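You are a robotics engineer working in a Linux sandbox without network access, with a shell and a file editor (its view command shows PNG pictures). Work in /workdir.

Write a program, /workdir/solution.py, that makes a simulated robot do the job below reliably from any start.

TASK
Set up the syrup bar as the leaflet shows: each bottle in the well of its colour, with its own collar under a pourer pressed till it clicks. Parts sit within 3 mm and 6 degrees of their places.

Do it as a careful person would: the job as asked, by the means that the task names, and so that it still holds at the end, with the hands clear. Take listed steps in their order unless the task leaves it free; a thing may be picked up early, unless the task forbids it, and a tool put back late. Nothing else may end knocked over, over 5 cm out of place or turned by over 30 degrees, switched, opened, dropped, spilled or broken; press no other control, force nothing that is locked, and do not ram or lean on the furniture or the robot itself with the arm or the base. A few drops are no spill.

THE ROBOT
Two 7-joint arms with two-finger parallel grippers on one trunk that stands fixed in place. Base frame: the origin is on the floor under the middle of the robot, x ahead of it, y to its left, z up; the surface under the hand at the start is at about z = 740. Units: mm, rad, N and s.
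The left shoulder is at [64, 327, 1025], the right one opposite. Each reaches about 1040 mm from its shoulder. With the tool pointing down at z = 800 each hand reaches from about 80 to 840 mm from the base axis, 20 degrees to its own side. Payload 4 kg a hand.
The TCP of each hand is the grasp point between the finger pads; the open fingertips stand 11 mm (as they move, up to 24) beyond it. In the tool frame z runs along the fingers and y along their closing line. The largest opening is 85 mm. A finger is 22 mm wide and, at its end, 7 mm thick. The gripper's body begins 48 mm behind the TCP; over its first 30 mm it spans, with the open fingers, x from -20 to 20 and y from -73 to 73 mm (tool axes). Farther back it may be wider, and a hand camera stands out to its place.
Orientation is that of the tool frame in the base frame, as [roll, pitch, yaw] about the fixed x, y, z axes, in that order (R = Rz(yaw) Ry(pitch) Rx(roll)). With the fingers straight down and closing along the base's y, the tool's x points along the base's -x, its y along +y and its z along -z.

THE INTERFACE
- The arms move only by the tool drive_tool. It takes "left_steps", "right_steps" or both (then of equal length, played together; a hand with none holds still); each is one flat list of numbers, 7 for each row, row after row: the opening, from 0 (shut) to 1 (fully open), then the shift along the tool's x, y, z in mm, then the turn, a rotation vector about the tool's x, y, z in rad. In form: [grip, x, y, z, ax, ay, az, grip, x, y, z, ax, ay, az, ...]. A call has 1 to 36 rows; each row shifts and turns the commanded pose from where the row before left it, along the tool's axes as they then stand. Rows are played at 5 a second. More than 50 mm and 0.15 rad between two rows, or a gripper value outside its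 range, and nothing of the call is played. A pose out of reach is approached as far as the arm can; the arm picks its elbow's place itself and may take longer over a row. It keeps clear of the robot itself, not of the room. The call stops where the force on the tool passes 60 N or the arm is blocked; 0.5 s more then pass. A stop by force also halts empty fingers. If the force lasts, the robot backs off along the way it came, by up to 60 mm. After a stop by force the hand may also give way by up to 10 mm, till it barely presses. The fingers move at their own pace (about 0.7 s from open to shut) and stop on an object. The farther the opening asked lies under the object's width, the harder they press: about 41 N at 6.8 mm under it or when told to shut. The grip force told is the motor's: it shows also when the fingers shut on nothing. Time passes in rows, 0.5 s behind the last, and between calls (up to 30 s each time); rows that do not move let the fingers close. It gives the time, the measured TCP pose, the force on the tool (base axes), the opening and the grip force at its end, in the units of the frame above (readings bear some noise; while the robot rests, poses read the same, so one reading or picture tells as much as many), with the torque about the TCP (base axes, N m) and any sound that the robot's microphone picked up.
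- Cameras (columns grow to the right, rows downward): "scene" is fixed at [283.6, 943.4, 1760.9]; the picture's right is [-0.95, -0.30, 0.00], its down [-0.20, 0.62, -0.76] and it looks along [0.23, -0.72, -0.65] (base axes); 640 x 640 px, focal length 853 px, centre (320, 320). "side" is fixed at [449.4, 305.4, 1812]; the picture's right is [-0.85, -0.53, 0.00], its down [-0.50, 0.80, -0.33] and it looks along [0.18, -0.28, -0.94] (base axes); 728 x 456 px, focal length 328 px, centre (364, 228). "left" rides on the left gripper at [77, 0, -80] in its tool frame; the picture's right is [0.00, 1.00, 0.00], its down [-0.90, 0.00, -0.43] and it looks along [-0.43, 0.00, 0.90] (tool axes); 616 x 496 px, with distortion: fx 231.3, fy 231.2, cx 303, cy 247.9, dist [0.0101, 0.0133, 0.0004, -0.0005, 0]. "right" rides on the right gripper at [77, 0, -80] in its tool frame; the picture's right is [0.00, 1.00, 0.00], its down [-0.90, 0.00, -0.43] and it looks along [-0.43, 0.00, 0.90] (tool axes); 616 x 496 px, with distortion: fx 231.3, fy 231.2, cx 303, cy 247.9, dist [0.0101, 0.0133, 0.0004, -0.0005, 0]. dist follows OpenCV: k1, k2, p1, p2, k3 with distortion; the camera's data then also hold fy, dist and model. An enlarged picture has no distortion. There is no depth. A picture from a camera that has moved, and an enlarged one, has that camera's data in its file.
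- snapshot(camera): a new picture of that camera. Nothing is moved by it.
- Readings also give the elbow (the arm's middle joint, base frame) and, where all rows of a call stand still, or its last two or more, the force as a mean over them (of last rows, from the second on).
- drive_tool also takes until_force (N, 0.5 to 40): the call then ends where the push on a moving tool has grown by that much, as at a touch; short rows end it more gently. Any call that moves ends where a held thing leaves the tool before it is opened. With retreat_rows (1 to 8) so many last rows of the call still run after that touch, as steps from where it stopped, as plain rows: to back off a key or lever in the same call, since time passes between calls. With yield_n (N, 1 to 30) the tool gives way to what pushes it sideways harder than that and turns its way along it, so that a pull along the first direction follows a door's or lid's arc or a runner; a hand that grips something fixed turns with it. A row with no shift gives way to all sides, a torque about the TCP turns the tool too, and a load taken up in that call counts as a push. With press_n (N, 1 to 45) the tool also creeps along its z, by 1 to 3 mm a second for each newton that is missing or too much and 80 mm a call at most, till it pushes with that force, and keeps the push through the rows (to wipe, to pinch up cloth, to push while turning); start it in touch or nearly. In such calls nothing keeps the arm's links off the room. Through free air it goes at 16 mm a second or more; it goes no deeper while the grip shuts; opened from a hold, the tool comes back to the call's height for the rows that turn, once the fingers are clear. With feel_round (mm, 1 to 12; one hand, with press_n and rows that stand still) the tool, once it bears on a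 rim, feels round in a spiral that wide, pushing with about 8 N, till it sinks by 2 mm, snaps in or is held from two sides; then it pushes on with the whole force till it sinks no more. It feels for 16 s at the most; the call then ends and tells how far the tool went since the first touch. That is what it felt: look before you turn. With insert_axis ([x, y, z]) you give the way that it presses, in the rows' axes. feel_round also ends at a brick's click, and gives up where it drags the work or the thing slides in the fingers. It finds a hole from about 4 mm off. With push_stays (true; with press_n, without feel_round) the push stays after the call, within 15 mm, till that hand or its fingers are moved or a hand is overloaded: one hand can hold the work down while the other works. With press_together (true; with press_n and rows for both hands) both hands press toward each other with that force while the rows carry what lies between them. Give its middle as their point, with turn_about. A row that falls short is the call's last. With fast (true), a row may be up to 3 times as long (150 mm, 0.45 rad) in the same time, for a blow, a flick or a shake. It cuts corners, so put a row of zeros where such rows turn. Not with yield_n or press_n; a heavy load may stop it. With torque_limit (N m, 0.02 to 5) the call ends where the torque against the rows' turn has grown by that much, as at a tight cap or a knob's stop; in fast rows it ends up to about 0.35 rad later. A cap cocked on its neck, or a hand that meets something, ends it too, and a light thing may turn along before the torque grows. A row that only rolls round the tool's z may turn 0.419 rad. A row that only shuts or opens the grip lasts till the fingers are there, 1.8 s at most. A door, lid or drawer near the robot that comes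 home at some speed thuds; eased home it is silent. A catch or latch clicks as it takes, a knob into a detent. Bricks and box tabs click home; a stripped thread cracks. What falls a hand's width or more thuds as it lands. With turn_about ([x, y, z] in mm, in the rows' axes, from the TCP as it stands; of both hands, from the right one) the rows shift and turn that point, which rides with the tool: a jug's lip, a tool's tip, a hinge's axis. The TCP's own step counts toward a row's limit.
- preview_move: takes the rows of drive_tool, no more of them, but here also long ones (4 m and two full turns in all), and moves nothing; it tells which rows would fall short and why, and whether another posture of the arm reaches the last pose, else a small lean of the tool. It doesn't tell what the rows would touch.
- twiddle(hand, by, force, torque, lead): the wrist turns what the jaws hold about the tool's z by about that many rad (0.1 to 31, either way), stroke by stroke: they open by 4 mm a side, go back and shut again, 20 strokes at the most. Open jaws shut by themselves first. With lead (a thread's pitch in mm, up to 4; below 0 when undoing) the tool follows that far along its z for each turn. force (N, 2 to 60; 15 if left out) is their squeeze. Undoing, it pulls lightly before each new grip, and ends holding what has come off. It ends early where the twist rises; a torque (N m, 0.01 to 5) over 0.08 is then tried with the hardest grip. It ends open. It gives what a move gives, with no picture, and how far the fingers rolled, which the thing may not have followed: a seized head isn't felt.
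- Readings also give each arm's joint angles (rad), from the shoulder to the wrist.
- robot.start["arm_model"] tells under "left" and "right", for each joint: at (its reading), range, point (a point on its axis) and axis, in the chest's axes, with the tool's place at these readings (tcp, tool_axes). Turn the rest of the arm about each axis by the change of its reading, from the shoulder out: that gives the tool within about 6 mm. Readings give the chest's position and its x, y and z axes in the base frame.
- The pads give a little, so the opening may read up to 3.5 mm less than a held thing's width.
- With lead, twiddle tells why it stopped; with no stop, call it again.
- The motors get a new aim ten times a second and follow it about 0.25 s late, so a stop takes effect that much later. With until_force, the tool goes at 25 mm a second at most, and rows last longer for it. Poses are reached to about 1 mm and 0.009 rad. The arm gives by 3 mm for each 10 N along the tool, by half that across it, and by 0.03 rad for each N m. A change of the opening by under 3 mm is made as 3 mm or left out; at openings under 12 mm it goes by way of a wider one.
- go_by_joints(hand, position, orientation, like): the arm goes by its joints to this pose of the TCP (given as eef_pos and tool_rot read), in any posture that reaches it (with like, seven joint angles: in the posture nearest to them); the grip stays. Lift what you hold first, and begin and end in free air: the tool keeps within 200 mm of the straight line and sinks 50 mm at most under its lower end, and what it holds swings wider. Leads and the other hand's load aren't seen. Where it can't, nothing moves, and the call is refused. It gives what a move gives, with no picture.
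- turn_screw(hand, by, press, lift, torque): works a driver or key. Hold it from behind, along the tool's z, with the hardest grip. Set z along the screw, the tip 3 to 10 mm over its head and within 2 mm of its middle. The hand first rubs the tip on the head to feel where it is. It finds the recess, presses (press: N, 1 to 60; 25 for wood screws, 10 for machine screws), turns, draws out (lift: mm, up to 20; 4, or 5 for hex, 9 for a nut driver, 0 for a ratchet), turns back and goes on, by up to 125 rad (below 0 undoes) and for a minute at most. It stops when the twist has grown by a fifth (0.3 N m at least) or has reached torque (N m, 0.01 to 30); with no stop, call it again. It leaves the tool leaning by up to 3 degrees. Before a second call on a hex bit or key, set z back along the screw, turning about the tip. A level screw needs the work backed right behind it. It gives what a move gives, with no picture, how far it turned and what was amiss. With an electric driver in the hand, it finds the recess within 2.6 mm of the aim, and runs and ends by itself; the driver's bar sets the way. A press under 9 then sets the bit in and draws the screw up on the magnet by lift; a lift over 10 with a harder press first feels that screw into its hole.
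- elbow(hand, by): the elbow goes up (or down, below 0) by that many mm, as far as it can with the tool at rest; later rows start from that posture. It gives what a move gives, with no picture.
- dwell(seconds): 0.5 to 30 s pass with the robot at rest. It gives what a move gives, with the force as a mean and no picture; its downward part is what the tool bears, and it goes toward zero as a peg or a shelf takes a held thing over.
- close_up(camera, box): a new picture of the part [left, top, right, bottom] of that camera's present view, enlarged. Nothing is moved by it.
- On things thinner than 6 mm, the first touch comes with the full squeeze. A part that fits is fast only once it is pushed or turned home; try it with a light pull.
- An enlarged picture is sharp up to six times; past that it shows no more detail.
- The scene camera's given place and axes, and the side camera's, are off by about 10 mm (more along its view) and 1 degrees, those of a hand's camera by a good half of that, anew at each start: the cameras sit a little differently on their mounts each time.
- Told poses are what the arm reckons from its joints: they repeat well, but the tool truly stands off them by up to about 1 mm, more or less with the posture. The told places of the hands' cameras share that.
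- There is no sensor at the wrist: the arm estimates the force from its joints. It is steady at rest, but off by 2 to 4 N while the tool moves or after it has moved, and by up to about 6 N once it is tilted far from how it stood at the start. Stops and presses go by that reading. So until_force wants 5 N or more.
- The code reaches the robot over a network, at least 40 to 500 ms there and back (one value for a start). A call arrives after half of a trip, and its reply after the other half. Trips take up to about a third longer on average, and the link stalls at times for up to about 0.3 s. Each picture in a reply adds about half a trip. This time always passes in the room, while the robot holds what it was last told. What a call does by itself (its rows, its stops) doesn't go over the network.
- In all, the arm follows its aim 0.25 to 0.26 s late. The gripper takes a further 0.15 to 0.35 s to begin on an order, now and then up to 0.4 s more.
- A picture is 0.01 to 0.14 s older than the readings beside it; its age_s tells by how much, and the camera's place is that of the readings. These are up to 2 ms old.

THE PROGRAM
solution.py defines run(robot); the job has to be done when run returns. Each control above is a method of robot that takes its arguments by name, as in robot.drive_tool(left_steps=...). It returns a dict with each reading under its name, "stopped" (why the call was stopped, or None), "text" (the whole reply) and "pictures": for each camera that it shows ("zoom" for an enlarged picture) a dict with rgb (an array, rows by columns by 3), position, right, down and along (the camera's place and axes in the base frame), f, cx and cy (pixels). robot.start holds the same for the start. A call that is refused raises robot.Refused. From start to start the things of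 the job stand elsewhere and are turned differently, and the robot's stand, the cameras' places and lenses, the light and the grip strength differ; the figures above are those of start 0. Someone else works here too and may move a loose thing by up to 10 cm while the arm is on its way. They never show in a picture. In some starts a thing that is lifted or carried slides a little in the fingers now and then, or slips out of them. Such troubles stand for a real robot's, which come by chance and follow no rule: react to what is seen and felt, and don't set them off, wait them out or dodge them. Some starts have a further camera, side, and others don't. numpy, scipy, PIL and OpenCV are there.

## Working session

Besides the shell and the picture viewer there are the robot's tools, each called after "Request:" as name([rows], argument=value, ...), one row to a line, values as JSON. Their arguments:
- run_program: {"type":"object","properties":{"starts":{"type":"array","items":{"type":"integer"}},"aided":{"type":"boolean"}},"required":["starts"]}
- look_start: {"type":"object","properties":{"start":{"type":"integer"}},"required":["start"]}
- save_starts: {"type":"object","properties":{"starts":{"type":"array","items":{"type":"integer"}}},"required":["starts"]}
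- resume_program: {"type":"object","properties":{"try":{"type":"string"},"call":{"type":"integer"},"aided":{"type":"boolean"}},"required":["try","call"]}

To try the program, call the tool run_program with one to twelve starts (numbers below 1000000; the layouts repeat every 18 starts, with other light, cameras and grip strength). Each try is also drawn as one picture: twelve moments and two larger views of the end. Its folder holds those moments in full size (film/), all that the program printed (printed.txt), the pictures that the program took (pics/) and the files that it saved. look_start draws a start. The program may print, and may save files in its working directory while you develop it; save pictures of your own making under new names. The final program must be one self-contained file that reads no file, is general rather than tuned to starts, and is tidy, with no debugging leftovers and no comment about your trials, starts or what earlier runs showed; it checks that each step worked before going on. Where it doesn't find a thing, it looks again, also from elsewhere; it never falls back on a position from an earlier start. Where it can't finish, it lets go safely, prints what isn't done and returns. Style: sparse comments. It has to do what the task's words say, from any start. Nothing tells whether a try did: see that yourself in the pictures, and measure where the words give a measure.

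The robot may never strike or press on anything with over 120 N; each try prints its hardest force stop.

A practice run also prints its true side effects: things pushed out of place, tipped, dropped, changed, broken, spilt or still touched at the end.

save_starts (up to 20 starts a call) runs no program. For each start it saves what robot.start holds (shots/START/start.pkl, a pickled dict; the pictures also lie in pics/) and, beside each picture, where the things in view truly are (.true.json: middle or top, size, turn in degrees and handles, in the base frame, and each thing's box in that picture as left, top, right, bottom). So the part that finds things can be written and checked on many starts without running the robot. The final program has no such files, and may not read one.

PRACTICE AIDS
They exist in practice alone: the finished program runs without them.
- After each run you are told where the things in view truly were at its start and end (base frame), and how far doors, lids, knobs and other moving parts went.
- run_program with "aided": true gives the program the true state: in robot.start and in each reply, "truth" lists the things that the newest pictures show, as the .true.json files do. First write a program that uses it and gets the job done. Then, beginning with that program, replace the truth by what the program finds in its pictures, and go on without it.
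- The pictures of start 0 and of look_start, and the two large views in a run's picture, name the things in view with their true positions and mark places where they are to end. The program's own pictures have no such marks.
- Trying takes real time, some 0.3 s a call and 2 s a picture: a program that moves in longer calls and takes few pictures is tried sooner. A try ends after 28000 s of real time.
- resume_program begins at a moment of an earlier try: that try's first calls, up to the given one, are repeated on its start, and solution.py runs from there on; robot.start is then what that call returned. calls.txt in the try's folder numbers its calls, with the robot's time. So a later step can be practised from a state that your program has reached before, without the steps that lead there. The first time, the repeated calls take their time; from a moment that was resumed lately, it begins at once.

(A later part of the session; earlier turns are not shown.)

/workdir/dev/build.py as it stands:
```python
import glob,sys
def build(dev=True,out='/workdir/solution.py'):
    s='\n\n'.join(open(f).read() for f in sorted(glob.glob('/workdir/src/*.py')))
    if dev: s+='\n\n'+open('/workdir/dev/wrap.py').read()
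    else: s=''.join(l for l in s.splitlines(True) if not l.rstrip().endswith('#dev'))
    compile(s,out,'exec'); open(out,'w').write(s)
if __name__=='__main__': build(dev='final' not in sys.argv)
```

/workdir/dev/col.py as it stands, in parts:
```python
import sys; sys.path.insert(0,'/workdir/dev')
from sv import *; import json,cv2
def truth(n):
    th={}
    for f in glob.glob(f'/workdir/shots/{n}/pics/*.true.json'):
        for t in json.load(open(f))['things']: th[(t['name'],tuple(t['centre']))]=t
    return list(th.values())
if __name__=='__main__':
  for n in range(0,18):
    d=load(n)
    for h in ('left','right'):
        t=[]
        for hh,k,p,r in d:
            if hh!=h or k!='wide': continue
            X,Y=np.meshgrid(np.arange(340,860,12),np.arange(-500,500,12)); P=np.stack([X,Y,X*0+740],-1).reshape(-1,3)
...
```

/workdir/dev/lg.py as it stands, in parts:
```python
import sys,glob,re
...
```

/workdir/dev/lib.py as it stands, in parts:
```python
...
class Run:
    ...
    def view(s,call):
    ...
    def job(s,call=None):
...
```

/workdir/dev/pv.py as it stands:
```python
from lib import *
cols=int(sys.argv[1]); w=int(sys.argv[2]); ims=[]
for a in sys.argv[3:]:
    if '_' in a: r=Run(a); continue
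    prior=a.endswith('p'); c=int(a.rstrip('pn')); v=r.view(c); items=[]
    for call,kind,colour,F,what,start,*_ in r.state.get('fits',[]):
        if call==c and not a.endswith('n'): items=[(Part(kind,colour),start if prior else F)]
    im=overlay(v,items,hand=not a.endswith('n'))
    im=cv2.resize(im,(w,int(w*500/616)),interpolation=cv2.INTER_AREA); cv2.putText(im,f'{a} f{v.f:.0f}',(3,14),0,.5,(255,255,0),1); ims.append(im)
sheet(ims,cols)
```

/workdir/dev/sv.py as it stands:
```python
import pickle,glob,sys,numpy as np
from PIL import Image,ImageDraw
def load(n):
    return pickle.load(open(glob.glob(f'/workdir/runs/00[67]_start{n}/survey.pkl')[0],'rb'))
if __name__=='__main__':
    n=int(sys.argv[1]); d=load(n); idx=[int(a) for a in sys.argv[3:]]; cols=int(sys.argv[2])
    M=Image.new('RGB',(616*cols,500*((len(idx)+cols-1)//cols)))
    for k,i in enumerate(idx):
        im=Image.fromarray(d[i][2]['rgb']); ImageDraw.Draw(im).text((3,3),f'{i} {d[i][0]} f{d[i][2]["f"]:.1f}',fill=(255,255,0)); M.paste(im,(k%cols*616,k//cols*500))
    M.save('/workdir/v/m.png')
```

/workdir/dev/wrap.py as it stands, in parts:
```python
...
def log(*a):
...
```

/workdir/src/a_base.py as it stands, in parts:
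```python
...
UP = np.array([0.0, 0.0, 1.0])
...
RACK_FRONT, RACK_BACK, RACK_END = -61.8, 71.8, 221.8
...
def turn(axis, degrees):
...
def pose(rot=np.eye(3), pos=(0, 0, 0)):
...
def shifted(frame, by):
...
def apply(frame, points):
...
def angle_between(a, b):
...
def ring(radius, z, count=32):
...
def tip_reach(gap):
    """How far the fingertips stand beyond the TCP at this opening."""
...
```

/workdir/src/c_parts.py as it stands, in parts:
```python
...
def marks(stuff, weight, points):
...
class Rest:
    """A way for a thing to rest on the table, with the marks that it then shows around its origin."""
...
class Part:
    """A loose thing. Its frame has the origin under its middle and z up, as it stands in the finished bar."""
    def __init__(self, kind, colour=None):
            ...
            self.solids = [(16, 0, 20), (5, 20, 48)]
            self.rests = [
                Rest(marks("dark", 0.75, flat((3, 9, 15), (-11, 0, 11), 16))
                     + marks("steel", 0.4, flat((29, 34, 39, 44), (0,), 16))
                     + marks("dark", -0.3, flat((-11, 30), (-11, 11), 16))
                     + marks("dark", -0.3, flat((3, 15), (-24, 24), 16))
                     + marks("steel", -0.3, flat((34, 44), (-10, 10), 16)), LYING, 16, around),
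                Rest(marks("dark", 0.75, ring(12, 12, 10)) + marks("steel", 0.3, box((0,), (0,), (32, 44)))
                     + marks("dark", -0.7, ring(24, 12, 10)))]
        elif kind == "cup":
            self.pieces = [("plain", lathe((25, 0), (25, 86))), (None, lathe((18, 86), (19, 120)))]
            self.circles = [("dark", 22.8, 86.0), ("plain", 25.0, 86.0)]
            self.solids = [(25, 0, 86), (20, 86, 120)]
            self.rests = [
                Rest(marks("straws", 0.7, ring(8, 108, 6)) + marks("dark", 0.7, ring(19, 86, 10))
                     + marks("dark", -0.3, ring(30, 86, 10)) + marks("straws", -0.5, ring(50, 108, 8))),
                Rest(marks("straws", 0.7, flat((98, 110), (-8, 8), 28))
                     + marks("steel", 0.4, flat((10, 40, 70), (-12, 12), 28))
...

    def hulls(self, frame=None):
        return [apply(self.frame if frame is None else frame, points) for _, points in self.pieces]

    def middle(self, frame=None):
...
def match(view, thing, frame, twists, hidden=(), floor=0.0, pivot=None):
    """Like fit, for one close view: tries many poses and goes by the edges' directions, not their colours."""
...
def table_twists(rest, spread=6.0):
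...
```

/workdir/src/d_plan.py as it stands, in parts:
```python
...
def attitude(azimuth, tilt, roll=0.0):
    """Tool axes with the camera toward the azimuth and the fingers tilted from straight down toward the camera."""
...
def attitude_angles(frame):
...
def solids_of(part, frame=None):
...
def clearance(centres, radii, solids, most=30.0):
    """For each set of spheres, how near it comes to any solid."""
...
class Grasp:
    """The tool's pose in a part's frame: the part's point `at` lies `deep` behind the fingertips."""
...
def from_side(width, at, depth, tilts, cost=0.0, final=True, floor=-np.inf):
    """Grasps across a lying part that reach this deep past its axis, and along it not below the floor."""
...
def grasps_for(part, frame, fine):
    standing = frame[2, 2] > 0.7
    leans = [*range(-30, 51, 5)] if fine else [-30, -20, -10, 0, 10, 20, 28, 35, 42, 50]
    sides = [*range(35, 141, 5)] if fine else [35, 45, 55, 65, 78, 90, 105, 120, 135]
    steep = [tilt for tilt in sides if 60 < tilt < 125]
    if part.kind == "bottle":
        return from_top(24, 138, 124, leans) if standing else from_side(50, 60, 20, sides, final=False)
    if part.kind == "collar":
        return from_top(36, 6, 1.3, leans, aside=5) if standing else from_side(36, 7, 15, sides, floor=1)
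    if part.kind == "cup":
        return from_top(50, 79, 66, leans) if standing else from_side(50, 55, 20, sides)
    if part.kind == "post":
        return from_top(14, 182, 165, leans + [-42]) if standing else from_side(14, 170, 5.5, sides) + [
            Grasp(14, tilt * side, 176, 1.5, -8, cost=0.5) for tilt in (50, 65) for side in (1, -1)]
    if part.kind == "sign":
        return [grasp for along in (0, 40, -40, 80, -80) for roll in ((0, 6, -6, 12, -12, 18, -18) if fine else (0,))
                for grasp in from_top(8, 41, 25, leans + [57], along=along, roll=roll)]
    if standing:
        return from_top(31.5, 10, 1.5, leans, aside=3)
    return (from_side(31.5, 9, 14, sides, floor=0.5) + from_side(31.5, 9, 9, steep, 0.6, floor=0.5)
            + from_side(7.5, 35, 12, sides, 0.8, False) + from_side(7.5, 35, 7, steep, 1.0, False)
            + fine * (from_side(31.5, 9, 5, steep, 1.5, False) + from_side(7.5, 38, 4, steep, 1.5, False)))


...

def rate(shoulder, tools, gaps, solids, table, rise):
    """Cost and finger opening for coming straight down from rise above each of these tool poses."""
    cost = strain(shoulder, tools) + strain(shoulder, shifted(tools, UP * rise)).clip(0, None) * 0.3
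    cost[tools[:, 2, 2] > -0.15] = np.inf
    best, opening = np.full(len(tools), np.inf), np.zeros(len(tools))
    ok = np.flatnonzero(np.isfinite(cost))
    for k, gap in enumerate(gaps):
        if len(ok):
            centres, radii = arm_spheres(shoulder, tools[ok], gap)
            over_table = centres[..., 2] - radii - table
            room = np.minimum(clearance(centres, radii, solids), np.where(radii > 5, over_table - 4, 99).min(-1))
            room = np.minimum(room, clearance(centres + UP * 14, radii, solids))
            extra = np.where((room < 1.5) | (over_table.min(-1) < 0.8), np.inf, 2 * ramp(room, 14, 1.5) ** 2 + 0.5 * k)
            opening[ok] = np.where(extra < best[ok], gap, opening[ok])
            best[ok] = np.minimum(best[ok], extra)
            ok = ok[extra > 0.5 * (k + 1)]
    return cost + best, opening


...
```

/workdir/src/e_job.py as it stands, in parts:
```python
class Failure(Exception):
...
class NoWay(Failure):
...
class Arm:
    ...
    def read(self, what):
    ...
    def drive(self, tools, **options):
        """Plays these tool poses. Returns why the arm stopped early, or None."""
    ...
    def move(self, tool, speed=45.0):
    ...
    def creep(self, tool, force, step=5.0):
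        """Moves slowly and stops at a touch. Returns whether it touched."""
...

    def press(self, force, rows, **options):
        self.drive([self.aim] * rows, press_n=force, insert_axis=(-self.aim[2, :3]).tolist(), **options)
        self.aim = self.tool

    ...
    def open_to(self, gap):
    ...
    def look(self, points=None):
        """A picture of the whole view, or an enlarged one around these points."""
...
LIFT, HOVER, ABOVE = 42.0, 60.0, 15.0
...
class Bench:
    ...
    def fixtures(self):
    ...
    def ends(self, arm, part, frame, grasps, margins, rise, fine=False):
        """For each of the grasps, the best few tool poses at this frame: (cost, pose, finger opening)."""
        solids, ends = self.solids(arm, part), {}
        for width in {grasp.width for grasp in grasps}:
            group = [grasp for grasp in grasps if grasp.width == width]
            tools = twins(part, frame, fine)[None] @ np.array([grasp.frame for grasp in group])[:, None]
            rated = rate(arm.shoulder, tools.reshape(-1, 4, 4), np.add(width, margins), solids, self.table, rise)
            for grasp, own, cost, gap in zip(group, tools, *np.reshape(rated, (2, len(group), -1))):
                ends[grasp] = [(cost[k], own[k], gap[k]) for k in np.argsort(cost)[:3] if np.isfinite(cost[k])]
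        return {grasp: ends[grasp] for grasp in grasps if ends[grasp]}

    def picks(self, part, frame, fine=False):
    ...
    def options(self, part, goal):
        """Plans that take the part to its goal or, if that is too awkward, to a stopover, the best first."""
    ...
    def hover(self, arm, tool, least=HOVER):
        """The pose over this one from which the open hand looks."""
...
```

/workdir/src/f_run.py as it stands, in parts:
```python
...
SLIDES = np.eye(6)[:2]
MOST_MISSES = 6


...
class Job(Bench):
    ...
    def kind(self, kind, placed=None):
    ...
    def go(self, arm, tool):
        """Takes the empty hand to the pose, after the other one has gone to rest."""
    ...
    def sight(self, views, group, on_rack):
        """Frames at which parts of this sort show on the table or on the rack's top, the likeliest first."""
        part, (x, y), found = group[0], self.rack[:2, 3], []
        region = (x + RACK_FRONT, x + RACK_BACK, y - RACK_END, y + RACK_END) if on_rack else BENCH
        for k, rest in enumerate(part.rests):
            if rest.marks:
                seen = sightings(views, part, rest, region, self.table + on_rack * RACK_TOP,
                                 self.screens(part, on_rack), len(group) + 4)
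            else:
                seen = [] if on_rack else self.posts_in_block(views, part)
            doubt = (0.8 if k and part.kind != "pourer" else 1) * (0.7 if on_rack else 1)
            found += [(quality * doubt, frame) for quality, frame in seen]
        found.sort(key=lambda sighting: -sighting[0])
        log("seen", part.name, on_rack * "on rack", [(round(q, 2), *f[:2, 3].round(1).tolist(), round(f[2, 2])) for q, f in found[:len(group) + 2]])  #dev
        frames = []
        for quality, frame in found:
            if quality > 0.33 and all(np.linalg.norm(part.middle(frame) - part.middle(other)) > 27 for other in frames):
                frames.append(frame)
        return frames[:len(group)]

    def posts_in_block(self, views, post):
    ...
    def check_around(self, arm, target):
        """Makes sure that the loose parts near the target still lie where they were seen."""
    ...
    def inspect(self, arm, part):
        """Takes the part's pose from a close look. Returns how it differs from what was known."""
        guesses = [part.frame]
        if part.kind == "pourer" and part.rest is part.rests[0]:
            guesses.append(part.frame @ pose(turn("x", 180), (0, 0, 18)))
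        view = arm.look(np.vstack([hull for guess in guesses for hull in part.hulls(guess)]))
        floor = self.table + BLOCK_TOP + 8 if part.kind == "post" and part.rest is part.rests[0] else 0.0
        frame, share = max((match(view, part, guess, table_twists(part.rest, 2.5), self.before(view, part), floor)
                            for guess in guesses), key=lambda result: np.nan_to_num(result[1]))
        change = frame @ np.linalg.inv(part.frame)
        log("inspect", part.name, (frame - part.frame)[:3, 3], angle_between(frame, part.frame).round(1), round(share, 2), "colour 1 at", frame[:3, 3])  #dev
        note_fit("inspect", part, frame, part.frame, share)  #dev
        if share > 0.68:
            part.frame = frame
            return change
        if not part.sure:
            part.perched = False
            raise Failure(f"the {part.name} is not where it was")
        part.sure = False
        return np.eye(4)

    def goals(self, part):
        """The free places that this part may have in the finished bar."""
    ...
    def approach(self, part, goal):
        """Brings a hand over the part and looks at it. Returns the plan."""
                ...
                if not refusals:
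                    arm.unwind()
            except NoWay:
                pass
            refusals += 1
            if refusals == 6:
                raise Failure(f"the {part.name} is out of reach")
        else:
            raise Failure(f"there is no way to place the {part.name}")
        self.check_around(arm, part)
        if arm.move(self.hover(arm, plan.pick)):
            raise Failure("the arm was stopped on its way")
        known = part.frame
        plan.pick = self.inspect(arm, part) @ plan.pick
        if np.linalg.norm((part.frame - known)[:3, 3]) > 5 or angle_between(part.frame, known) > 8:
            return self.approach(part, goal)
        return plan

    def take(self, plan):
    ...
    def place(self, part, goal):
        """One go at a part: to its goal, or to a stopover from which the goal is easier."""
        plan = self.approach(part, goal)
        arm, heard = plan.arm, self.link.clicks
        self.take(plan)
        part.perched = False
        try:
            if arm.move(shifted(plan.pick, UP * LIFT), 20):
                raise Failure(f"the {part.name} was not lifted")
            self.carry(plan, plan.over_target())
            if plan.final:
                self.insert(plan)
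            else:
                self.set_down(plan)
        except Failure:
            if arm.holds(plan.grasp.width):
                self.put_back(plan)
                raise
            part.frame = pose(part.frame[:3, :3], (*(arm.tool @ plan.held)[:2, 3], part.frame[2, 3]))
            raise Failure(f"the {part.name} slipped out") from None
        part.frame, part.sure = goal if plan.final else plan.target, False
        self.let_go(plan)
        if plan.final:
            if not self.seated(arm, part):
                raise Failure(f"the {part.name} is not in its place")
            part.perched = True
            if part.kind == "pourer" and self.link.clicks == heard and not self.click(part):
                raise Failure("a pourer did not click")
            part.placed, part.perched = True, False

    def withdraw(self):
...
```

```bash
cd /workdir/dev; python3 lg.py 017_start21; python3 lg.py 017_start18;  python3 st.py 017
```

```text
119 in hand [0.1 -0.2 0.1] 0.1 0.71 loose [-1.8 -0.2 3.4] 0.6 0.93 SLID
183 in hand [0.9 0.1 1.] 0.0 0.43 loose [-0.6 0.1 -4.1] 2.5 0.96 SLID
228 in hand [0.2 -0.2 0.4] 0.0 0.27 loose [-0.9 -0.2 -3.3] 0.6 0.95 SLID
351 in hand [0.5 0.1 0.4] 0.1 0.78 loose [0.2 0.1 -0.9] 1.8 0.91 SLID
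379 FAILURE the fingers missed the pourer
427 no way True
430 no way True
432 no way True
434 no way True
436 no way True
438 no way True
508 in hand [-1.2 -0.3 -0.6] 0.1 0.25 loose [0.2 -0.3 -0.] 3.8 0.81 SLID
530 in hand [0.6 -0.2 0.2] 0.0 0.72 loose [0.8 -0.2 -0.4] 2.2 0.92 SLID
559 FAILURE the cup slipped out
107 in hand [1.7 0.1 0.6] 0.3 0.49 loose [-0.9 0.1 11.1] 0.1 0.93 SLID
326 FAILURE the pourer is not where it was
576 in hand [-0.2 -0. -0.1] 0.1 0.69 loose [1.1 -0. 1.4] 1.5 0.81 SLID
bottle insp .8 .82 .82 .82 .84 .85 .86 .86 .86 .87 .87 .87 .88 .88 (n=30)
bottle rem 0 0 14 2 0 0 0 0 0 0 1 0 0 0 2 0 0 0 0 0 0 0 0 0 0 0 0 0 0 1 0 (n=31)
bottle conf .8 .82 .83 .83 .86 .87 .87 .87 .87 .87 .88 .88 .88 .89 (n=30)
collar insp .88 .88 .9 .9 .9 .9 .91 .91 .91 .91 .91 .91 .91 .91 (n=31)
collar rem 0 -1 0 0 0 0 -1 -1 0 0 24>-3 0 -1 24>0 -1 0 24>-4 0 0 23>-2 0 -1 0 -1 0 0 0 -1 -1 0 (n=30)
collar conf .86 .88 .9 .91 .91 .93 .93 .93 .93 .93 .94 .94 .94 .94 (n=30)
pourer insp .6 .6 .72 .75 .76 .76 .77 .79 .79 .8 .8 .8 .8 .8 (n=38)
pourer rem -1 0 11>0 1 0 -1 0 0 10>0 10>0 9>-1 10>0 10>0 -1 0 10>0 0 0 0 0 -1 -1 0 9>-1 0 -1 1 9>0 10>-1 (n=29)
pourer conf .77 .79 .79 .79 .79 .8 .82 .83 .87 .91 .91 .92 .93 .93 (n=29)
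pourer snap 32 32 40 32 22 40 22 32 32 32 32 32 22 32 22 22 32 32 32 22 22 32 32 32 22 32 32 32 22 (n=29)
cup insp .86 .86 .86 .87 .9 .94 (n=6)
cup rem 0 0 0 0 0 (n=5)
cup conf .89 .94 .95 .96 .96 (n=5)
post insp .84 .85 .85 .87 .89 .9 .91 .91 .93 .94 (n=10)
post rem 0 0 0 0 0 0 0 0 0 29>0 (n=10)
post conf .88 .88 .92 .93 .94 .94 .94 .95 .98 .99 (n=10)
sign insp .83 .84 .84 .86 .88 .89 (n=6)
sign rem 10>9 0 0 5>4 0 0 (n=6)
sign conf .84 .85 .85 .86 .88 (n=5)
```

```bash
cd /workdir/dev; python3 lg.py 017_start35 435 452 | cut -c1-230; python3 lg.py 017_start21 368 384 | cut -c1-230;  python3 lg.py 017_start21 "plan pourer|no way" | cut -c1-230; python3 lg.py 017_start35 150 160 | cut -c1-230; python3 - <<'E'
from lib import *
r=Run('017_start35'); print([c for c in r.calls if 430<c<500])
E
```

```text
435 right 2 at [684.3 38.3 976.8] [29.6 11.8 0.1] err [-0. -0.3 0.1] F [-1.6, -0.9, -2.8] gap 85.1 ['stops so far: 1']
435 == checkpoint 679.4
435 plan pourer right 5.5 relay pick [589.3 -52.9 767.3] [69. 5. -56.] 12.5 place [433.5 -234.3 776.] [-30. 5. -12.] 19.5
437 right 16 at [589.2 -52.9 920.3] [68.7 4.8 -56.1] err [-0.1 -0. 0.7] F [0.1, -1.2, -3.7] gap 85.1 ['stops so far: 1']
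440 right 5 at [589.4 -53. 827.4] [68.7 4.8 -56.1] err [0.1 -0.1 0.1] F [-0.3, -1.7, -2.7] gap 85.1 ['stops so far: 1']
441 inspect pourer [-2. -0.2 0.] 0.5 0.8 colour 1 at [590.3 -93. 755.6]
442 right 2 at [589.4 -53. 827.7] [68.7 4.8 -56.] err [0.1 -0.1 0.4] F [-0.5, -2.0, -2.6] gap 12.8 ['stops so far: 1']
443 right 3 at [587.8 -53.8 795.9] [68.2 4.6 -56.] err [0.1 -0.8 0.6] F [-0.2, -0.9, -2.7] gap 12.8 ['stops so far: 1']
444 right 6 {uf8} at [587.3 -53.3 768.1] [68.2 4.6 -56.] err [-0.4 -0.3 0.8] F [-1.6, -5.2, -2.8] gap 12.8 ['stops so far: 1']
445 right 2 at [587.1 -53.1 768.5] [68.8 4.6 -56.] err [-0.5 -0. 1.] F [-0.4, 0.1, -1.0] gap 0.0 ['stops so far: 1']
446 right 2 at [587.6 -53.4 767.4] [68.2 4.6 -56.] err [0.1 -0.3 -0.3] F [-0.6, -3.3, -2.9] gap 12.8 ['stops so far: 1']
446 FAILURE the fingers missed the pourer
447 right 5 at [588.2 -53.7 847.1] [68.1 4.8 -56.] err [0.6 -0.3 -0.3] F [0.0, -1.8, -2.8] gap 12.8 ['stops so far: 1']
448 right 2 at [588.2 -53.6 847.] [68.3 4.6 -56.] err [0.5 -0.1 -0.3] F [0.1, -1.9, -2.8] gap 85.1 ['stops so far: 1']
450 right 21 at [380.9 -480.7 1104.7] [0.3 14.9 0.1] err [0.9 -0.7 -0.3] F [-1.1, 0.1, -2.3] gap 85.1 ['stops so far: 1']
368 right 2 at [687.1 -183.6 976.1] [15.1 5.8 0.1] err [-0.1 0.1 -0.1] F [1.2, -1.6, -2.7] gap 85.2
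368 == checkpoint 599.1
368 plan pourer right 3.7 relay pick [576. -383. 771.7] [174. -25. 36.] 25.5 place [484. -144. 775.] [0. -25. 12.] 19.5
370 right 28 at [576.1 -383.4 920.9] [174.4 -25. 36.1] err [0.1 -0.4 0.9] F [0.1, -2.8, 0.4] gap 85.2
373 right 5 at [576.2 -383.2 831.5] [174.4 -25. 36.1] err [0.2 -0.2 -0.2] F [-0.8, -3.7, 1.2] gap 85.2
374 inspect pourer [0.4 -0.8 0.] 2.9 0.83 colour 1 at [619.1 -399.6 756.]
375 right 2 at [576.4 -383.4 832.] [174.3 -25. 36.] err [0.3 -0.4 0.3] F [-1.0, -3.6, 1.2] gap 26.0
376 right 3 at [575.5 -385.7 802.1] [177. -25. 36.] err [-0.2 0.2 0.1] F [-0.5, -4.0, -1.0] gap 26.0
377 right 7 {uf8} at [575.5 -386.4 772.] [177. -25. 36.] err [-0.2 -0.5 0.3] F [-0.3, -3.6, 0.2] gap 26.0
378 right 2 at [575.2 -386.3 772.] [177. -25. 36.] err [-0.4 -0.2 0.2] F [-0.6, -3.6, -0.4] gap 0.0
379 right 2 at [575.3 -386.2 772.] [177. -25. 36.] err [-0.2 -0.1 0.2] F [-0.5, -3.3, -0.2] gap 26.0
379 FAILURE the fingers missed the pourer
380 right 5 at [575.3 -386.3 852.5] [177. -25. 36.] err [0. -0.1 0.5] F [-0.6, -2.7, -1.4] gap 26.0
381 right 2 at [575.3 -386.2 852.3] [177. -25. 36.] err [0. 0. 0.2] F [-0.6, -2.6, -1.5] gap 85.2
383 right 34 at [351. -380.1 1120.4] [0.2 14.9 -0.1] err [1. -0.1 0.4] F [-0.1, -3.0, -2.7] gap 85.2
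258 plan pourer right 0.97 direct pick [419.2 -345.7 766.1] [4. -45. -0.] 49.5 place [670.6 32.4 907.6] [-12. 45. -0.] 43.5
289 plan pourer right 1.25 direct pick [477. 77.8 766.1] [-180. -45. -0.] 49.5 place [677.2 -51.3 907.6] [72. 45. -0.] 43.5
320 plan pourer right 3.4 relay pick [581.6 -314.9 770.4] [-121. -25. -0.] 25.5 place [481.7 -143. 770.1] [0. -25. 12.] 19.5
338 plan pourer right 1.17 direct pick [462.7 -140. 767.2] [0. -35. -0.] 49.5 place [676.6 -175.1 905.7] [-72. 55. -0.] 43.5
368 plan pourer right 3.7 relay pick [576. -383. 771.7] [174. -25. 36.] 25.5 place [484. -144. 775.] [0. -25. 12.] 19.5
427 plan pourer left 3.75 relay pick [506.2 -394. 773.7] [-177. -25. 24.] 25.5 place [484. -128.6 771.7] [-0. -25. -36.] 19.5
427 no way True
430 no way True
432 plan pourer left 3.76 relay pick [506.2 -394. 773.7] [-177. -25. 24.] 25.5 place [484. -132.1 773.7] [-0. -25. -24.] 19.5
432 no way True
434 no way True
436 plan pourer left 3.79 relay pick [506.2 -394. 773.7] [-177. -25. 24.] 25.5 place [484. -136. 775.] [-0. -25. -12.] 19.5
436 no way True
438 no way True
440 plan pourer right 3.98 relay pick [511.1 -390.6 771.2] [-177. -12. 36.] 25.5 place [479. -143.9 774.4] [0. -12. 12.] 19.5
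461 plan pourer right 1.21 direct pick [462.7 -140. 767.2] [0. -35. -0.] 49.5 place [681. -268.8 905.7] [96. 55. -0.] 43.5
492 plan pourer left 4.62 relay pick [586.7 -120.8 769.] [-86. -25. 48.] 16.5 place [484. -128.6 771.7] [-0. -25. -36.] 19.5
515 plan pourer right 1.85 direct pick [462.7 -140. 767.2] [0. -35. -0.] 49.5 place [670. -109.2 905.7] [-24. 55. -0.] 43.5
150 left 8 at [529.4 -52.1 919.9] [-11.9 9.8 -0.] err [-0.4 -0.1 0.3] F [0.1, 0.9, 0.7] gap 85.1
153 left 5 at [529.4 -52.1 824.8] [-11.9 9.8 -0.] err [-0.4 -0.1 -0.2] F [-1.1, 1.0, -0.6] gap 85.1
154 inspect purple collar [-0.5 -0.1 0.] 0.0 0.91 colour 1 at [530.6 -52.3 739.6]
155 left 2 at [529.5 -52. 824.9] [-11.9 9.8 -0.] err [-0.2 -0. -0.1] F [-1.1, 1.0, -0.6] gap 54.4
156 left 3 at [529.5 -52.3 800.1] [-11.9 9.8 -0.] err [0.2 -0.3 0.1] F [-0.9, 0.9, 0.3] gap 54.4
157 left 8 {uf8} at [528.7 -52.4 765.4] [-11.9 9.8 -0.] err [-0.6 -0.4 0.4] F [-0.7, -0.2, -0.8] gap 54.4
158 left 2 at [528.5 -52.4 765.3] [-11.9 9.8 -0.] err [-0.6 -0.3 0.2] F [-0.5, -0.8, 0.3] gap 0.0
159 left 2 at [528.6 -52. 765.5] [-11.9 9.8 -0.1] err [-0.4 0.2 0.3] F [-1.2, 0.6, 0.1] gap 53.8
159 FAILURE the fingers missed the purple collar
160 left 5 at [528.3 -51.9 845.4] [-11.9 9.8 -0.1] err [-0.3 0.1 -0.1] F [-0.6, 0.5, -1.7] gap 53.8
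[439, 441, 451, 454, 457, 460, 463, 466, 469, 470, 473, 474, 479, 482, 485, 488, 491, 494, 499]
```

```bash
cd /workdir/dev; python3 pv.py 3 520 017_start35 439n 441 470n 474n 466n 017_start21 374
```

```text
(no output)
```

View /workdir/v/m.png

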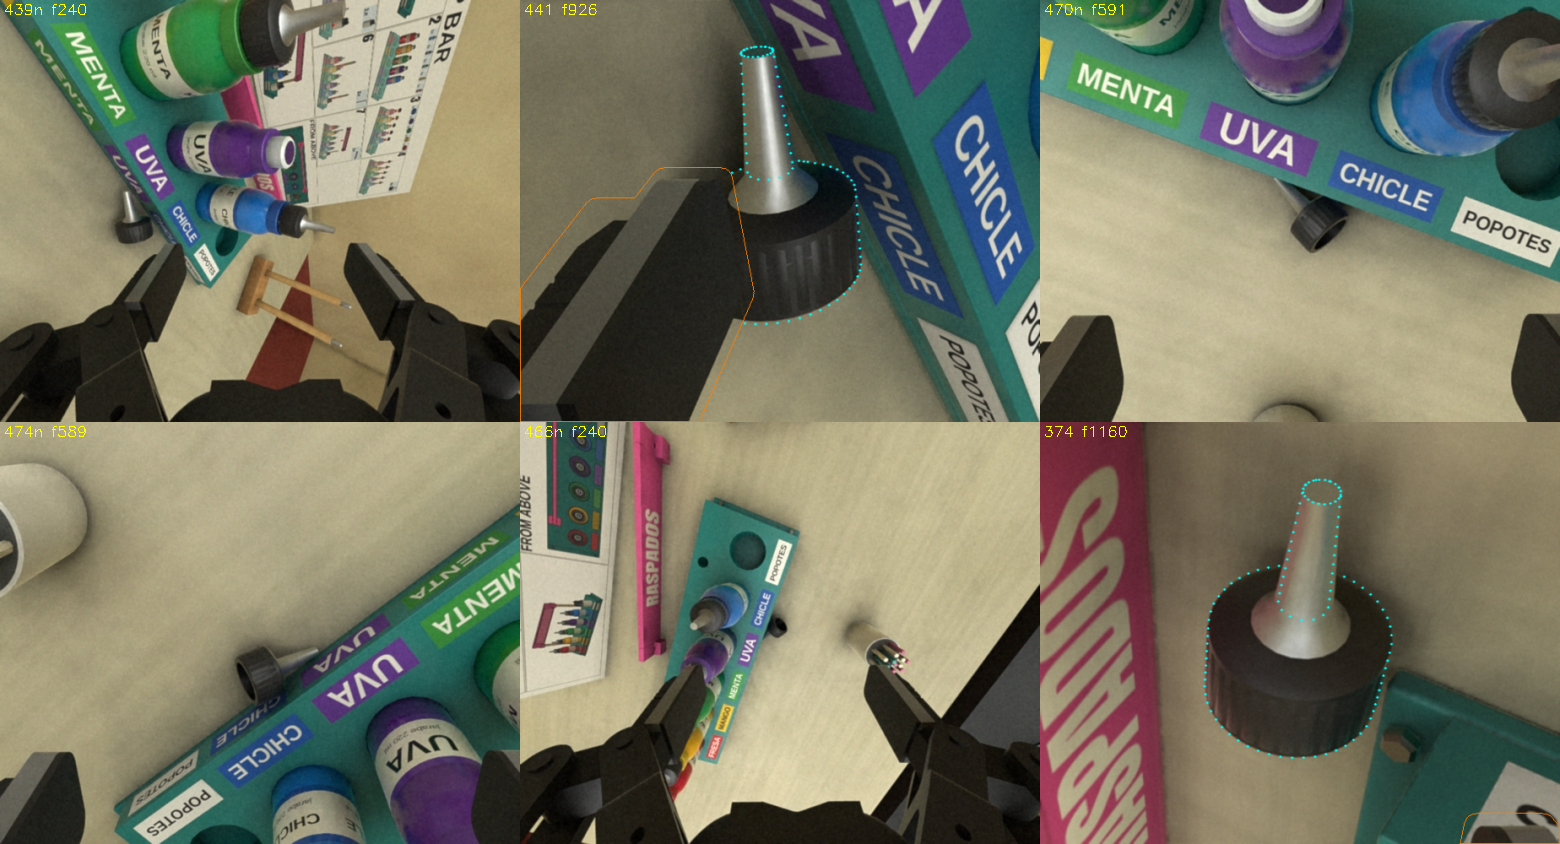

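```bash
cd /workdir; cp -r src src_017; python3 - <<'E'
def sub(f,a,b):
    s=open(f).read(); assert s.count(a)==1,(f,a,s.count(a)); open(f,'w').write(s.replace(a,b))
sub('src/d_plan.py','''    return (from_side(31.5, 9, 14, sides, floor=0.5) + from_side(31.5, 9, 9, steep, 0.6, floor=0.5)
''','''    end_to_end = [Grasp(48, 0, 24, deep, cost=0.6, final=False, roll=roll) for deep in (13, 10) for roll in (90, -90)]
    return (from_side(31.5, 9, 14, sides, floor=0.5) + from_side(31.5, 9, 9, steep, 0.6, floor=0.5) + end_to_end
''')
sub('src/d_plan.py','''def rate(shoulder, tools, gaps, solids, table, rise):
    """Cost and finger opening for coming straight down from rise above each of these tool poses."""
''','''def rate(shoulder, tools, gaps, solids, table, rise, own=()):
    """Cost and finger opening for coming straight down from rise above each of these tool poses, around own."""
''')
sub('src/d_plan.py','''            extra = np.where((room < 1.5)''','''            rolled = abs(tools[ok, 2, 1]) > 0.05
            for up in (5, 10, 16, 24) if rolled.any() else ():
                room[rolled] *= clearance(centres[rolled] + UP * up, radii, own) > 1
            extra = np.where((room < 1.5)''')
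sub('src/e_job.py','''            rated = rate(arm.shoulder, tools.reshape(-1, 4, 4), np.add(width, margins), solids, self.table, rise)
''','''            rated = rate(arm.shoulder, tools.reshape(-1, 4, 4), np.add(width, margins), solids, self.table, rise,
                         solids_of(part, frame))
''')
E
cat dev/sim.py; cat > dev/mc.py <<'E'
from lib import *
# random lying pourers close to the finished row of bottles: how often is there a grasp?
r=Run('017_start35'); j=r.job(435); part=[p for p in j.kind('pourer',False)][0]
rng=np.random.default_rng(0); tipped=len(sys.argv)>1
rest=pose(turn('y',112.8),(0,0,21.2)) if tipped else part.rests[0].frame
for side in (-1,1):
  for gap in (1,6,14):
    row=[]
    for yaw in range(0,360,20):
        F=pose(turn('z',yaw),(0,rng.uniform(-150,150),j.table))@rest
        xs=np.vstack(part.hulls(F))[:,0]
        F[0,3]+= 680+RACK_FRONT-gap-xs.max() if side<0 else 680+RACK_BACK+gap-xs.min()
        if side>0: j.kind('sign')[0].frame=None
        best=None
        for fine in (False,True):
            pk=j.picks(part,F,fine); c=[(e[0][0]+g.cost,g.width) for own in pk.values() for g,e in own.items()]
            if c: best=min(c); break
        row.append('--' if best is None else {48:'E',31.5:'c',7.5:'s'}[best[1]]+f'{best[0]:.0f}'+'f'*fine)
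    print(side,gap,' '.join(f'{x:4}' for x in row),flush=True)
E
cd dev; python3 mc.py & python3 mc.py t > /tmp/mct.txt; wait; cat /tmp/mct.txt
```

```text
from lib import *
def setup(n):
    j=Job(FakeRobot(n)); R,L,f=pickle.load(open(f'/workdir/dev/found{n}.pkl','rb')); j.rack,j.leaflet=R,L
    j.wells=dict(zip(FLAVOURS+(None,),WELLS))
    tr=truth(n); f=[x for x in f if x[0] not in('cup','post')]+[(t['name'].split()[-1],None,pose(pos=[*t['centre'][:2],740])) for t in tr if t['name'].split()[-1] in('cup','post')]
    for p in j.parts:
        x=next((x for x in f if x[0]==p.kind and x[1]==p.colour),None)
        if x is None: print('missing',p.name); continue
        p.frame=x[2]; f=[y for y in f if y is not x]
    a,c=[p.frame[:3,3] for p in j.parts if p.kind=='post']; j.block=pose(turn('z',np.degrees(np.arctan2(*(a-c)[1::-1]))),(a+c)/2)
    for a in j.arms: a.aim=a.rest
    return j
def simulate(j):
    out=''
    for kind in SEATS:
        for it in range(16):
            left=[p for p in j.kind(kind,False) if p.frame is not None and p.misses<3]
            if not left: break
            p,goal=j.choose(left); ok=False
            for k,pl in enumerate(j.options(p,goal)):
                arm=pl.arm
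                if j.carry_way(pl,shifted(pl.pick,UP*LIFT),pl.over_target()) is None: continue
                H=j.hover(arm,pl.pick,max(HOVER,j.table+180-pl.pick[2,3]))
                r1=route(arm.shoulder,arm.aim if arm is j.active else arm.rest,H,WIDE,j.solids(arm),740)
                if r1 is None: out+='(unwind)'; r1=route(arm.shoulder,arm.rest,H,WIDE,j.solids(arm),740)
                if r1 is not None: ok=True; break
            if not ok: out+=f'{kind[:3]} FAIL at {p.frame[:2,3].round()}; '; p.misses+=3; continue
            A,B=attitude_angles(pl.pick),attitude_angles(pl.place)
            if pl.cost>2.5 or k or not pl.final or kind=='sign': out+=f"{kind[:3]}{'' if pl.final else '>>'}{arm.name[0]} {pl.cost:.1f}{'#%d'%k if k else ''} t{A[1]:.0f}"+(f'/{B[1]:.0f}' if kind=='pourer' else '')+(f' a{pl.grasp.point[0]:.0f}' if kind=='sign' else '')+'; '
            p.frame,p.placed=(goal,True) if pl.final else (pl.target,False); j.active=arm; arm.aim=j.hover(arm,pl.place)
    return out
if __name__=='__main__':
  for n in map(int,sys.argv[1:]):
    t0=time.time(); print(n,simulate(setup(n)),round(time.time()-t0),flush=True)
-1 1 c1   c1   c2   c4f  s4f  s2   s1   s1   s1   s1   s1   s1   s1   E2   s4f  c5f  c2   c1  
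-1 6 c1   c1   c1   c4f  E2   E1   s1   s1   s1   c0   s1   s1   s1   E1   E2   c3f  c1   c1  
-1 14 c1   c1   c0   c2   E1   E1   E1   c1   c0   c0   c1   c1   E1   E1   E1   c2   c1   c0  
1 1 s2   s1   s4   s4   s6f  --   --   c4f  c3   c2   c2   c4f  --   --   --   s4   s3   s2  
1 6 s3   s2   s3   s3   E3f  E3f  --   c2   c2   c4   c3   c3   --   --   s5f  s3   s2   s2  
1 14 s1   s1   s2   s3   E2   E2   --   c1   c1   c1   c2   c1   c6f  s5f  s3   s2   s2   s1  
-1 1 c1   c1   c2   --   c5f  c4f  s3   s2   s2   c1   s2   s2   s3   c4f  c4f  --   c2   c1  
-1 6 c1   c1   c2   c4f  c4f  s3f  s2   s2   c1   c1   c1   s1   s2   s3f  --   c3f  c1   c1  
-1 14 c1   c1   c1   c3   c4   s3   s2   c1   c1   c1   c1   c1   s2   s3   c4   c2   c1   c1  
1 1 --   c5f  --   --   --   --   --   c4f  c2   c2   c2f  c5f  --   --   --   --   --   s3  
1 6 c4f  s2f  s5f  --   --   --   --   c3   c3   c2f  c2f  c4   --   --   --   s5f  s3f  c3  
1 14 c2   c2   c3   s4f  s5f  --   c6f  c1   c2   c2   c1   c2   c5f  --   --   --   c3f  c2  
```

```bash
cd /workdir; python3 - <<'E'
def sub(f,a,b):
    s=open(f).read(); assert s.count(a)==1,(f,a,s.count(a)); open(f,'w').write(s.replace(a,b))
sub('src/c_parts.py','''                     + marks("dark", -0.7, ring(24, 12, 10)))]
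''','''                     + marks("dark", -0.7, ring(24, 12, 10))),
                Rest([], turn("y", 112.8), 21.2, around)]
''')
sub('src/c_parts.py','''    def hulls(self, frame=None):
''','''    def lookalikes(self):
        """The frames that it may have for all that a distant look tells: a pourer reversed, or with its spout down."""
        if self.kind != "pourer" or self.frame[2, 2] > 0.7:
            return [self.frame]
        cap, yaw = apply(self.frame, (0, 0, 9)), np.degrees(np.arctan2(*self.frame[1::-1, 2]))
        floor = self.frame[2, 3] - self.rest.frame[2, 3]
        frames = [pose(turn("z", yaw + flip)) @ rest.frame for flip in (0, 180) for rest in self.rests[::2]]
        return [shifted(frame, (*(cap - apply(frame, (0, 0, 9)))[:2], floor)) for frame in frames]

    def hulls(self, frame=None):
''')
sub('src/f_run.py','''        guesses = [part.frame]
        if part.kind == "pourer" and part.rest is part.rests[0]:
            guesses.append(part.frame @ pose(turn("x", 180), (0, 0, 18)))
''','''        guesses = part.lookalikes()
''')
sub('src/f_run.py','''                seen = [] if on_rack else self.posts_in_block(views, part)
''','''                seen = self.posts_in_block(views, part) if part.kind == "post" and not on_rack else []
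''')
E
cat > dev/t16.py <<'E'
from lib import *
import os
for d in sorted(sum([glob.glob(f'/workdir/runs/{a}*') for a in sys.argv[1:]],[])):
    if not os.path.exists(d+'/state.pkl'): continue
    r=Run(d.split('/')[-1]); out=[]
    for call,kind,colour,F,what,start,share,pivot in r.state['fits']:
        if what!='inspect' or kind!='pourer': continue
        p=Part('pourer'); p.frame=start; v=r.view(call)
        j=r.job(max(c for c in r.state['points'] if c<call))
        hid=[h for o in j.parts if o.frame is not None and np.linalg.norm(o.middle()-p.middle())>15 for h in o.hulls() if np.linalg.norm(h.mean(0)-v.place)<np.linalg.norm(p.middle()-v.place)]
        s=[match(v,p,g,table_twists(p.rest,2.5),hid)[1] for g in p.lookalikes()]
        out.append(f'{call}:'+'/'.join(f'{x*100:.0f}' for x in s))
    print(d.split('/')[-1],' '.join(out),flush=True)
E
cd dev; python3 t16.py 016 > /tmp/a.txt & python3 t16.py 017; wait; cat /tmp/a.txt
```

```text
017_start18 263:85/58/53/52 295:83/29/46/39 326:60/40/49/41 382:60/41/50/44 419:80/30/46/36 451:80/43/46/37 471:82/46/54/51
017_start20 258:89/43/56/52 292:89/51/70/61 323:89/49/59/50 353:86/40/55/53 384:79/29/43/38
017_start21 264:86/50/70/67 295:76/51/61/61 326:83/47/66/61 344:72/51/63/57 374:83/38/54/49 448:84/39/57/48 467:86/48/61/59 500:82/38/54/45 523:83/43/63/60
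017_start23 263:80/42/52/49 295:87/44/57/52 325:77/29/46/39 356:93/37/62/43 389:88/44/54/53 408:81/44/51/52 414:81/44/53/52
017_start28 257:91/65/72/72 286:79/47/65/64 316:88/49/67/49 348:76/48/63/61 381:80/45/44/46
017_start35 316:83/40/52/51 347:75/27/42/37 379:88/58/77/67 410:85/45/50/43 441:80/51/63/46
016_start1 269:88/43/55/40 304:79/30/43/40 337:92/41/57/41 367:89/37/54/43 401:78/41/45/40 420:88/57/60/56
016_start11 268:80/52/54/46 301:77/52/57/47 335:77/40/51/47 368:2/0/0/0 424:78/31/43/39 456:75/47/47/31 477:75/38/54/51
016_start14 271:74/41/55/55 305:73/47/62/60 340:83/39/54/54 370:75/36/42/40 463:83/44/59/59 495:90
016_start6 270:47/29/72/48 276:81/38/49/35 337:89/38/53/51 372:83/40/54/52 406:88/41/57/45 439:74/32/46/41 470:66/43/65/39 523:66/43/63/39
016_start7 267:86/41/59/43 301:87/45/55/49 332:71/31/44/37 364:83/36/52/46 436:81/36/51/48 471:70/34/44/34 493:87/41/52/51 579:90
016_start8 327:87/43/58/55 358:86/48/55/56 390:86/41/52/53 420:80/30/47/44 450:91/40/58/40
016_start9 264:88/42/53/53 298:82/43/53/46 333:90/40/54/51 364:89/55/57/48 396:84/42/50/39 415:84/40/53/52
```

```bash
cd /workdir/dev; python3 - <<'E'
from lib import *
r=Run('017_start35'); j=r.job(494); p=j.kind('pourer',False)[0]
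print(p.frame[:3,3], np.degrees(np.arctan2(*p.frame[1::-1,2])))
for c in (470,474):
    v=r.view(c); hid=[s.corners for s in j.fixtures()[:1]] if c==470 else []
    for g in p.lookalikes():
        F,s=match(v,p,g,table_twists(p.rest,2.5),hid); print(c,round(s,2),apply(F,(0,0,24)),round(F[2,2],2),np.degrees(np.arctan2(*F[1::-1,2])).round())
E
grep -n "lookalikes\|end_to_end\|rolled" /workdir/src/*.py
```

```text
[598.27 -92.26 755.59] 70.61936436627443
470 0.72 [607.82 -70.54 755.59] 0.0 64.0
470 0.72 [606.98 -71.61 751.49] -0.39 65.0
470 0.41 [595.28 -96.85 755.59] 0.0 -114.0
470 0.33 [595.11 -97.85 751.49] -0.39 -114.0
474 0.61 [605.23 -69.1  755.59] 0.0 75.0
474 0.69 [605.66 -70.79 751.49] -0.39 69.0
474 0.4 [597.86 -97.66 755.59] 0.0 -105.0
474 0.38 [595.26 -98.81 751.49] -0.39 -106.0
/workdir/src/c_parts.py:113:    def lookalikes(self):
/workdir/src/d_plan.py:154:    end_to_end = [Grasp(48, 0, 24, deep, cost=0.6, final=False, roll=roll) for deep in (13, 10) for roll in (90, -90)]
/workdir/src/d_plan.py:155:    return (from_side(31.5, 9, 14, sides, floor=0.5) + from_side(31.5, 9, 9, steep, 0.6, floor=0.5) + end_to_end
/workdir/src/d_plan.py:180:            rolled = abs(tools[ok, 2, 1]) > 0.05
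/workdir/src/d_plan.py:181:            for up in (5, 10, 16, 24) if rolled.any() else ():
/workdir/src/d_plan.py:182:                room[rolled] *= clearance(centres[rolled] + UP * up, radii, own) > 1
/workdir/src/f_run.py:184:        guesses = part.lookalikes()
```

```bash
cd /workdir; python3 dev/build.py; echo "017_start35 435" > dev/resume.txt; sed -n 432,438p runs/017_start35/calls.txt | cut -c1-150
```

```text
432 675.0 s drive_tool
433 676.4 s drive_tool
434 677.6 s drive_tool
435 679.4 s drive_tool
436 682.9 s preview_move
437 686.6 s drive_tool
438 686.7 s preview_move
```

Request:
resume_program(try="017_start35", call=435)

```text
start 35: the program ran to its end; ended at 1110 s after 292 calls; force stops 0; side effects: none; picture: runs/018_start35/film.png
truly, at the start (base frame, mm): red syrup bottle middle [638.0, 376.0, 814.0], turned -169.0 degrees; red collar middle [372.0, -88.0, 746.0], turned 126.0 degrees; yellow syrup bottle middle [826.0, 111.0, 814.0], turned 82.0 degrees; yellow collar middle [451.0, 11.0, 746.0], turned -104.0 degrees; green syrup bottle middle [659.0, 500.0, 814.0], turned 45.0 degrees; green collar middle [943.0, 255.0, 746.0], turned -93.0 degrees; purple syrup bottle middle [782.0, 234.0, 814.0], turned 32.0 degrees; purple collar middle [531.0, -52.0, 746.0], turned -97.0 degrees; blue syrup bottle middle [439.0, 355.0, 814.0], turned 122.0 degrees; blue collar middle [541.0, 287.0, 746.0], turned -155.0 degrees; white straw cup middle [455.0, -115.0, 800.0], turned 57.0 degrees; sign post middle [689.0, -394.0, 844.0], turned -59.0 degrees; sign post middle [746.0, -360.0, 844.0], turned -59.0 degrees; pink sign middle [814.0, -118.0, 765.0], turned 100.0 degrees; black pourer middle [601.0, -71.0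, 756.0], turned 68.0 degrees; black pourer middle [458.0, 72.0, 756.0], turned -12.0 degrees
truly, at the end (base frame, mm): red syrup bottle middle [680.0, 180.0, 820.0], turned 179.0 degrees; red collar middle [681.0, 180.0, 874.0], turned 165.0 degrees; yellow syrup bottle middle [680.0, 108.0, 820.0], turned 106.0 degrees; yellow collar middle [680.0, 108.0, 874.0], turned -94.0 degrees; green syrup bottle middle [680.0, 36.0, 820.0], turned 10.0 degrees; green collar middle [680.0, 36.0, 874.0], turned -81.0 degrees; purple syrup bottle middle [680.0, -36.0, 820.0], turned 20.0 degrees; purple collar middle [681.0, -36.0, 874.0], turned -85.0 degrees; blue syrup bottle middle [680.0, -108.0, 820.0], turned 158.0 degrees; blue collar middle [680.0, -108.0, 874.0], turned -178.0 degrees; white straw cup middle [455.0, -115.0, 800.0], turned 57.0 degrees; sign post middle [689.0, -394.0, 844.0], turned -59.0 degrees; sign post middle [746.0, -360.0, 844.0], turned -59.0 degrees; pink sign middle [814.0, -118.0, 765.0], turned 100.0 degrees; black pourer middle [601.0, -71.0, 756.0], turned 68.0 degrees; black pourer middle [680.0, -108.0, 906.0], turned -157.0 degrees
note: there is no way to place the pourer
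note: there is no way to place the pourer
note: there is no way to place the pourer
note: there is no way to place the pourer
note: there is no way to place the pourer
note: there is no way to place the pourer
note: there is no way to place the pourer
Stopped: there is no way to place the pourer.
Not done: pourer, cup, post, post, sign.
calls 727 clock 1110.1 real 336 surveys 8
```

```bash
cd /workdir/dev; python3 lg.py 018_start35 "FAILURE|plan |seen pourer|inspect|no way" | cut -c1-200 | head -8; python3 - <<'E'
from lib import *
r=Run('017_start35'); j=r.job(435); p=j.kind('pourer',False)[0]
for F in (p.frame, pose(turn('z',68),(601,-71,740))@p.rests[0].frame@pose(pos=(0,0,-24))):
    p.frame=F
    print(F[:3,3], np.degrees(np.arctan2(*F[1::-1,2])))
    for fine in (False,True):
        pk=j.picks(p,F,fine)
        for arm,own in pk.items():
            for g,e in own.items(): print(fine,arm.name,g.width,g.cost,g.final,round(e[0][0],1),attitude_angles(e[0][1]).round(),e[0][2])
    print(len(list(j.options(p,j.goals(p)[0]))))
E
```

```text
435 FAILURE there is no way to place the pourer
483 seen pourer [(0.89, 592.1, -92.7, 0), (0.59, 596.6, -81.0, 1), (0.0, 771.0, -4.0, 1)]
483 FAILURE there is no way to place the pourer
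531 seen pourer [(0.87, 592.0, -92.5, 0), (0.58, 596.7, -81.6, 1), (0.03, 772.3, -11.0, 1)]
531 FAILURE there is no way to place the pourer
579 seen pourer [(0.87, 592.2, -92.3, 0), (0.55, 597.2, -81.2, 1), (0.0, 771.0, 8.0, 1)]
579 FAILURE there is no way to place the pourer
627 seen pourer [(0.86, 592.0, -92.2, 0), (0.55, 596.8, -81.4, 1), (0.1, 779.2, 15.0, 1)]
[592.25 -92.86 755.59] 68.65255392608361
0
[592.01 -93.25 756.  ] 68.00000000000001
0
```

```bash
cd /workdir; python3 - <<'E'
def sub(f,a,b):
    s=open(f).read(); assert s.count(a)==1,(f,a,s.count(a)); open(f,'w').write(s.replace(a,b))
sub('src/f_run.py','''            raise Failure(f"there is no way to place the {part.name}")
        self.check_around(arm, part)
        if arm.move(self.hover(arm, plan.pick)):
            raise Failure("the arm was stopped on its way")
        known = part.frame
        plan.pick = self.inspect(arm, part) @ plan.pick
        if np.linalg.norm((part.frame - known)[:3, 3]) > 5 or angle_between(part.frame, known) > 8:
            return self.approach(part, goal)
        return plan
''','''            raise NoWay(f"there is no way to place the {part.name}")
        plan.pick = self.close_in(arm, part, plan.pick)
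        return self.approach(part, goal) if plan.pick is None else plan

    def close_in(self, arm, part, tool):
        """Corrects the tool's pose at the part by a close look. None if the part lies too differently for that."""
        self.check_around(arm, part)
        if arm.move(self.hover(arm, tool)):
            raise Failure("the arm was stopped on its way")
        known = part.frame
        tool = self.inspect(arm, part) @ tool
        near = np.linalg.norm((part.frame - known)[:3, 3]) < 5 and angle_between(part.frame, known) < 8
        return tool if near else None

    def roll_free(self, part):
        """Rolls a pourer that lies too close to something a little toward open space, under the fingertips."""
        yaw, options = np.degrees(np.arctan2(*part.frame[1::-1, 2])), []
        top = (*apply(part.frame, (0, 0, 9))[:2], part.hulls()[0][:, 2].max())
        leans = [(90, 0), (-90, 0), *product((0, 180), range(-45, 46, 15))]
        for arm, side in product(self.arms, (90, -90)):
            way, solids = turn("z", yaw + side)[:, 0], self.solids(arm, part)
            tools = np.array([pose(attitude(yaw + azimuth, tilt), top - 3 * way)
                              @ pose(pos=(10 * np.sign(tilt), 0, -tip_reach(0))) for azimuth, tilt in leans])
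            costs = sum(rate(arm.shoulder, shifted(tools, way * along), (0,), solids, self.table, LIFT)[0]
                        for along in (0, ROLL))
            room = clearance(np.vstack(part.hulls())[None] + way * ROLL, 0.0, solids)[0]
            options += [(cost - room, arm, tool, way) for cost, tool in zip(costs, tools) if cost < np.inf and room > 0]
        if not options:
            raise Failure("a pourer lies where it cannot be taken")
        _, arm, tool, way = min(options, key=lambda option: option[0])
        log("roll", arm.name, _, tool[:3, 3], attitude_angles(tool), way)  #dev
        self.go(arm, self.hover(arm, tool, self.table + 180 - tool[2, 3]))
        tool = self.close_in(arm, part, tool)
        if tool is not None:
            arm.open_to(0)
            arm.move(shifted(tool, UP * 14))
            arm.creep(shifted(tool, UP * -3), 6)
            if arm.tool[2, 3] > tool[2, 3] - 2:
                arm.press(7, 3)
                arm.press(7, 10, way * ROLL)
                part.frame, part.sure = shifted(part.frame, way * ROLL / 2), False
            self.withdraw()
''')
sub('src/f_run.py','''        plan = self.approach(part, goal)
        arm, heard''','''        try:
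            plan = self.approach(part, goal)
        except NoWay:
            if part.kind == "pourer" and part.frame[2, 2] < 0.7:
                return self.roll_free(part)
            raise
        arm, heard''')
sub('src/f_run.py','''MOST_MISSES = 6
''','''ROLL = 22.0
MOST_MISSES = 6
''')
sub('src/e_job.py','''    def press(self, force, rows, **options):
        self.drive([self.aim] * rows, press_n=force, insert_axis=(-self.aim[2, :3]).tolist(), **options)
''','''    def press(self, force, rows, along=np.zeros(3), **options):
        way = [shifted(self.aim, along * (k + 1) / rows) for k in range(rows)]
        self.drive(way, press_n=force, insert_axis=(-self.aim[2, :3]).tolist(), **options)
''')
E
python3 dev/build.py
```

```text
(no output)
```

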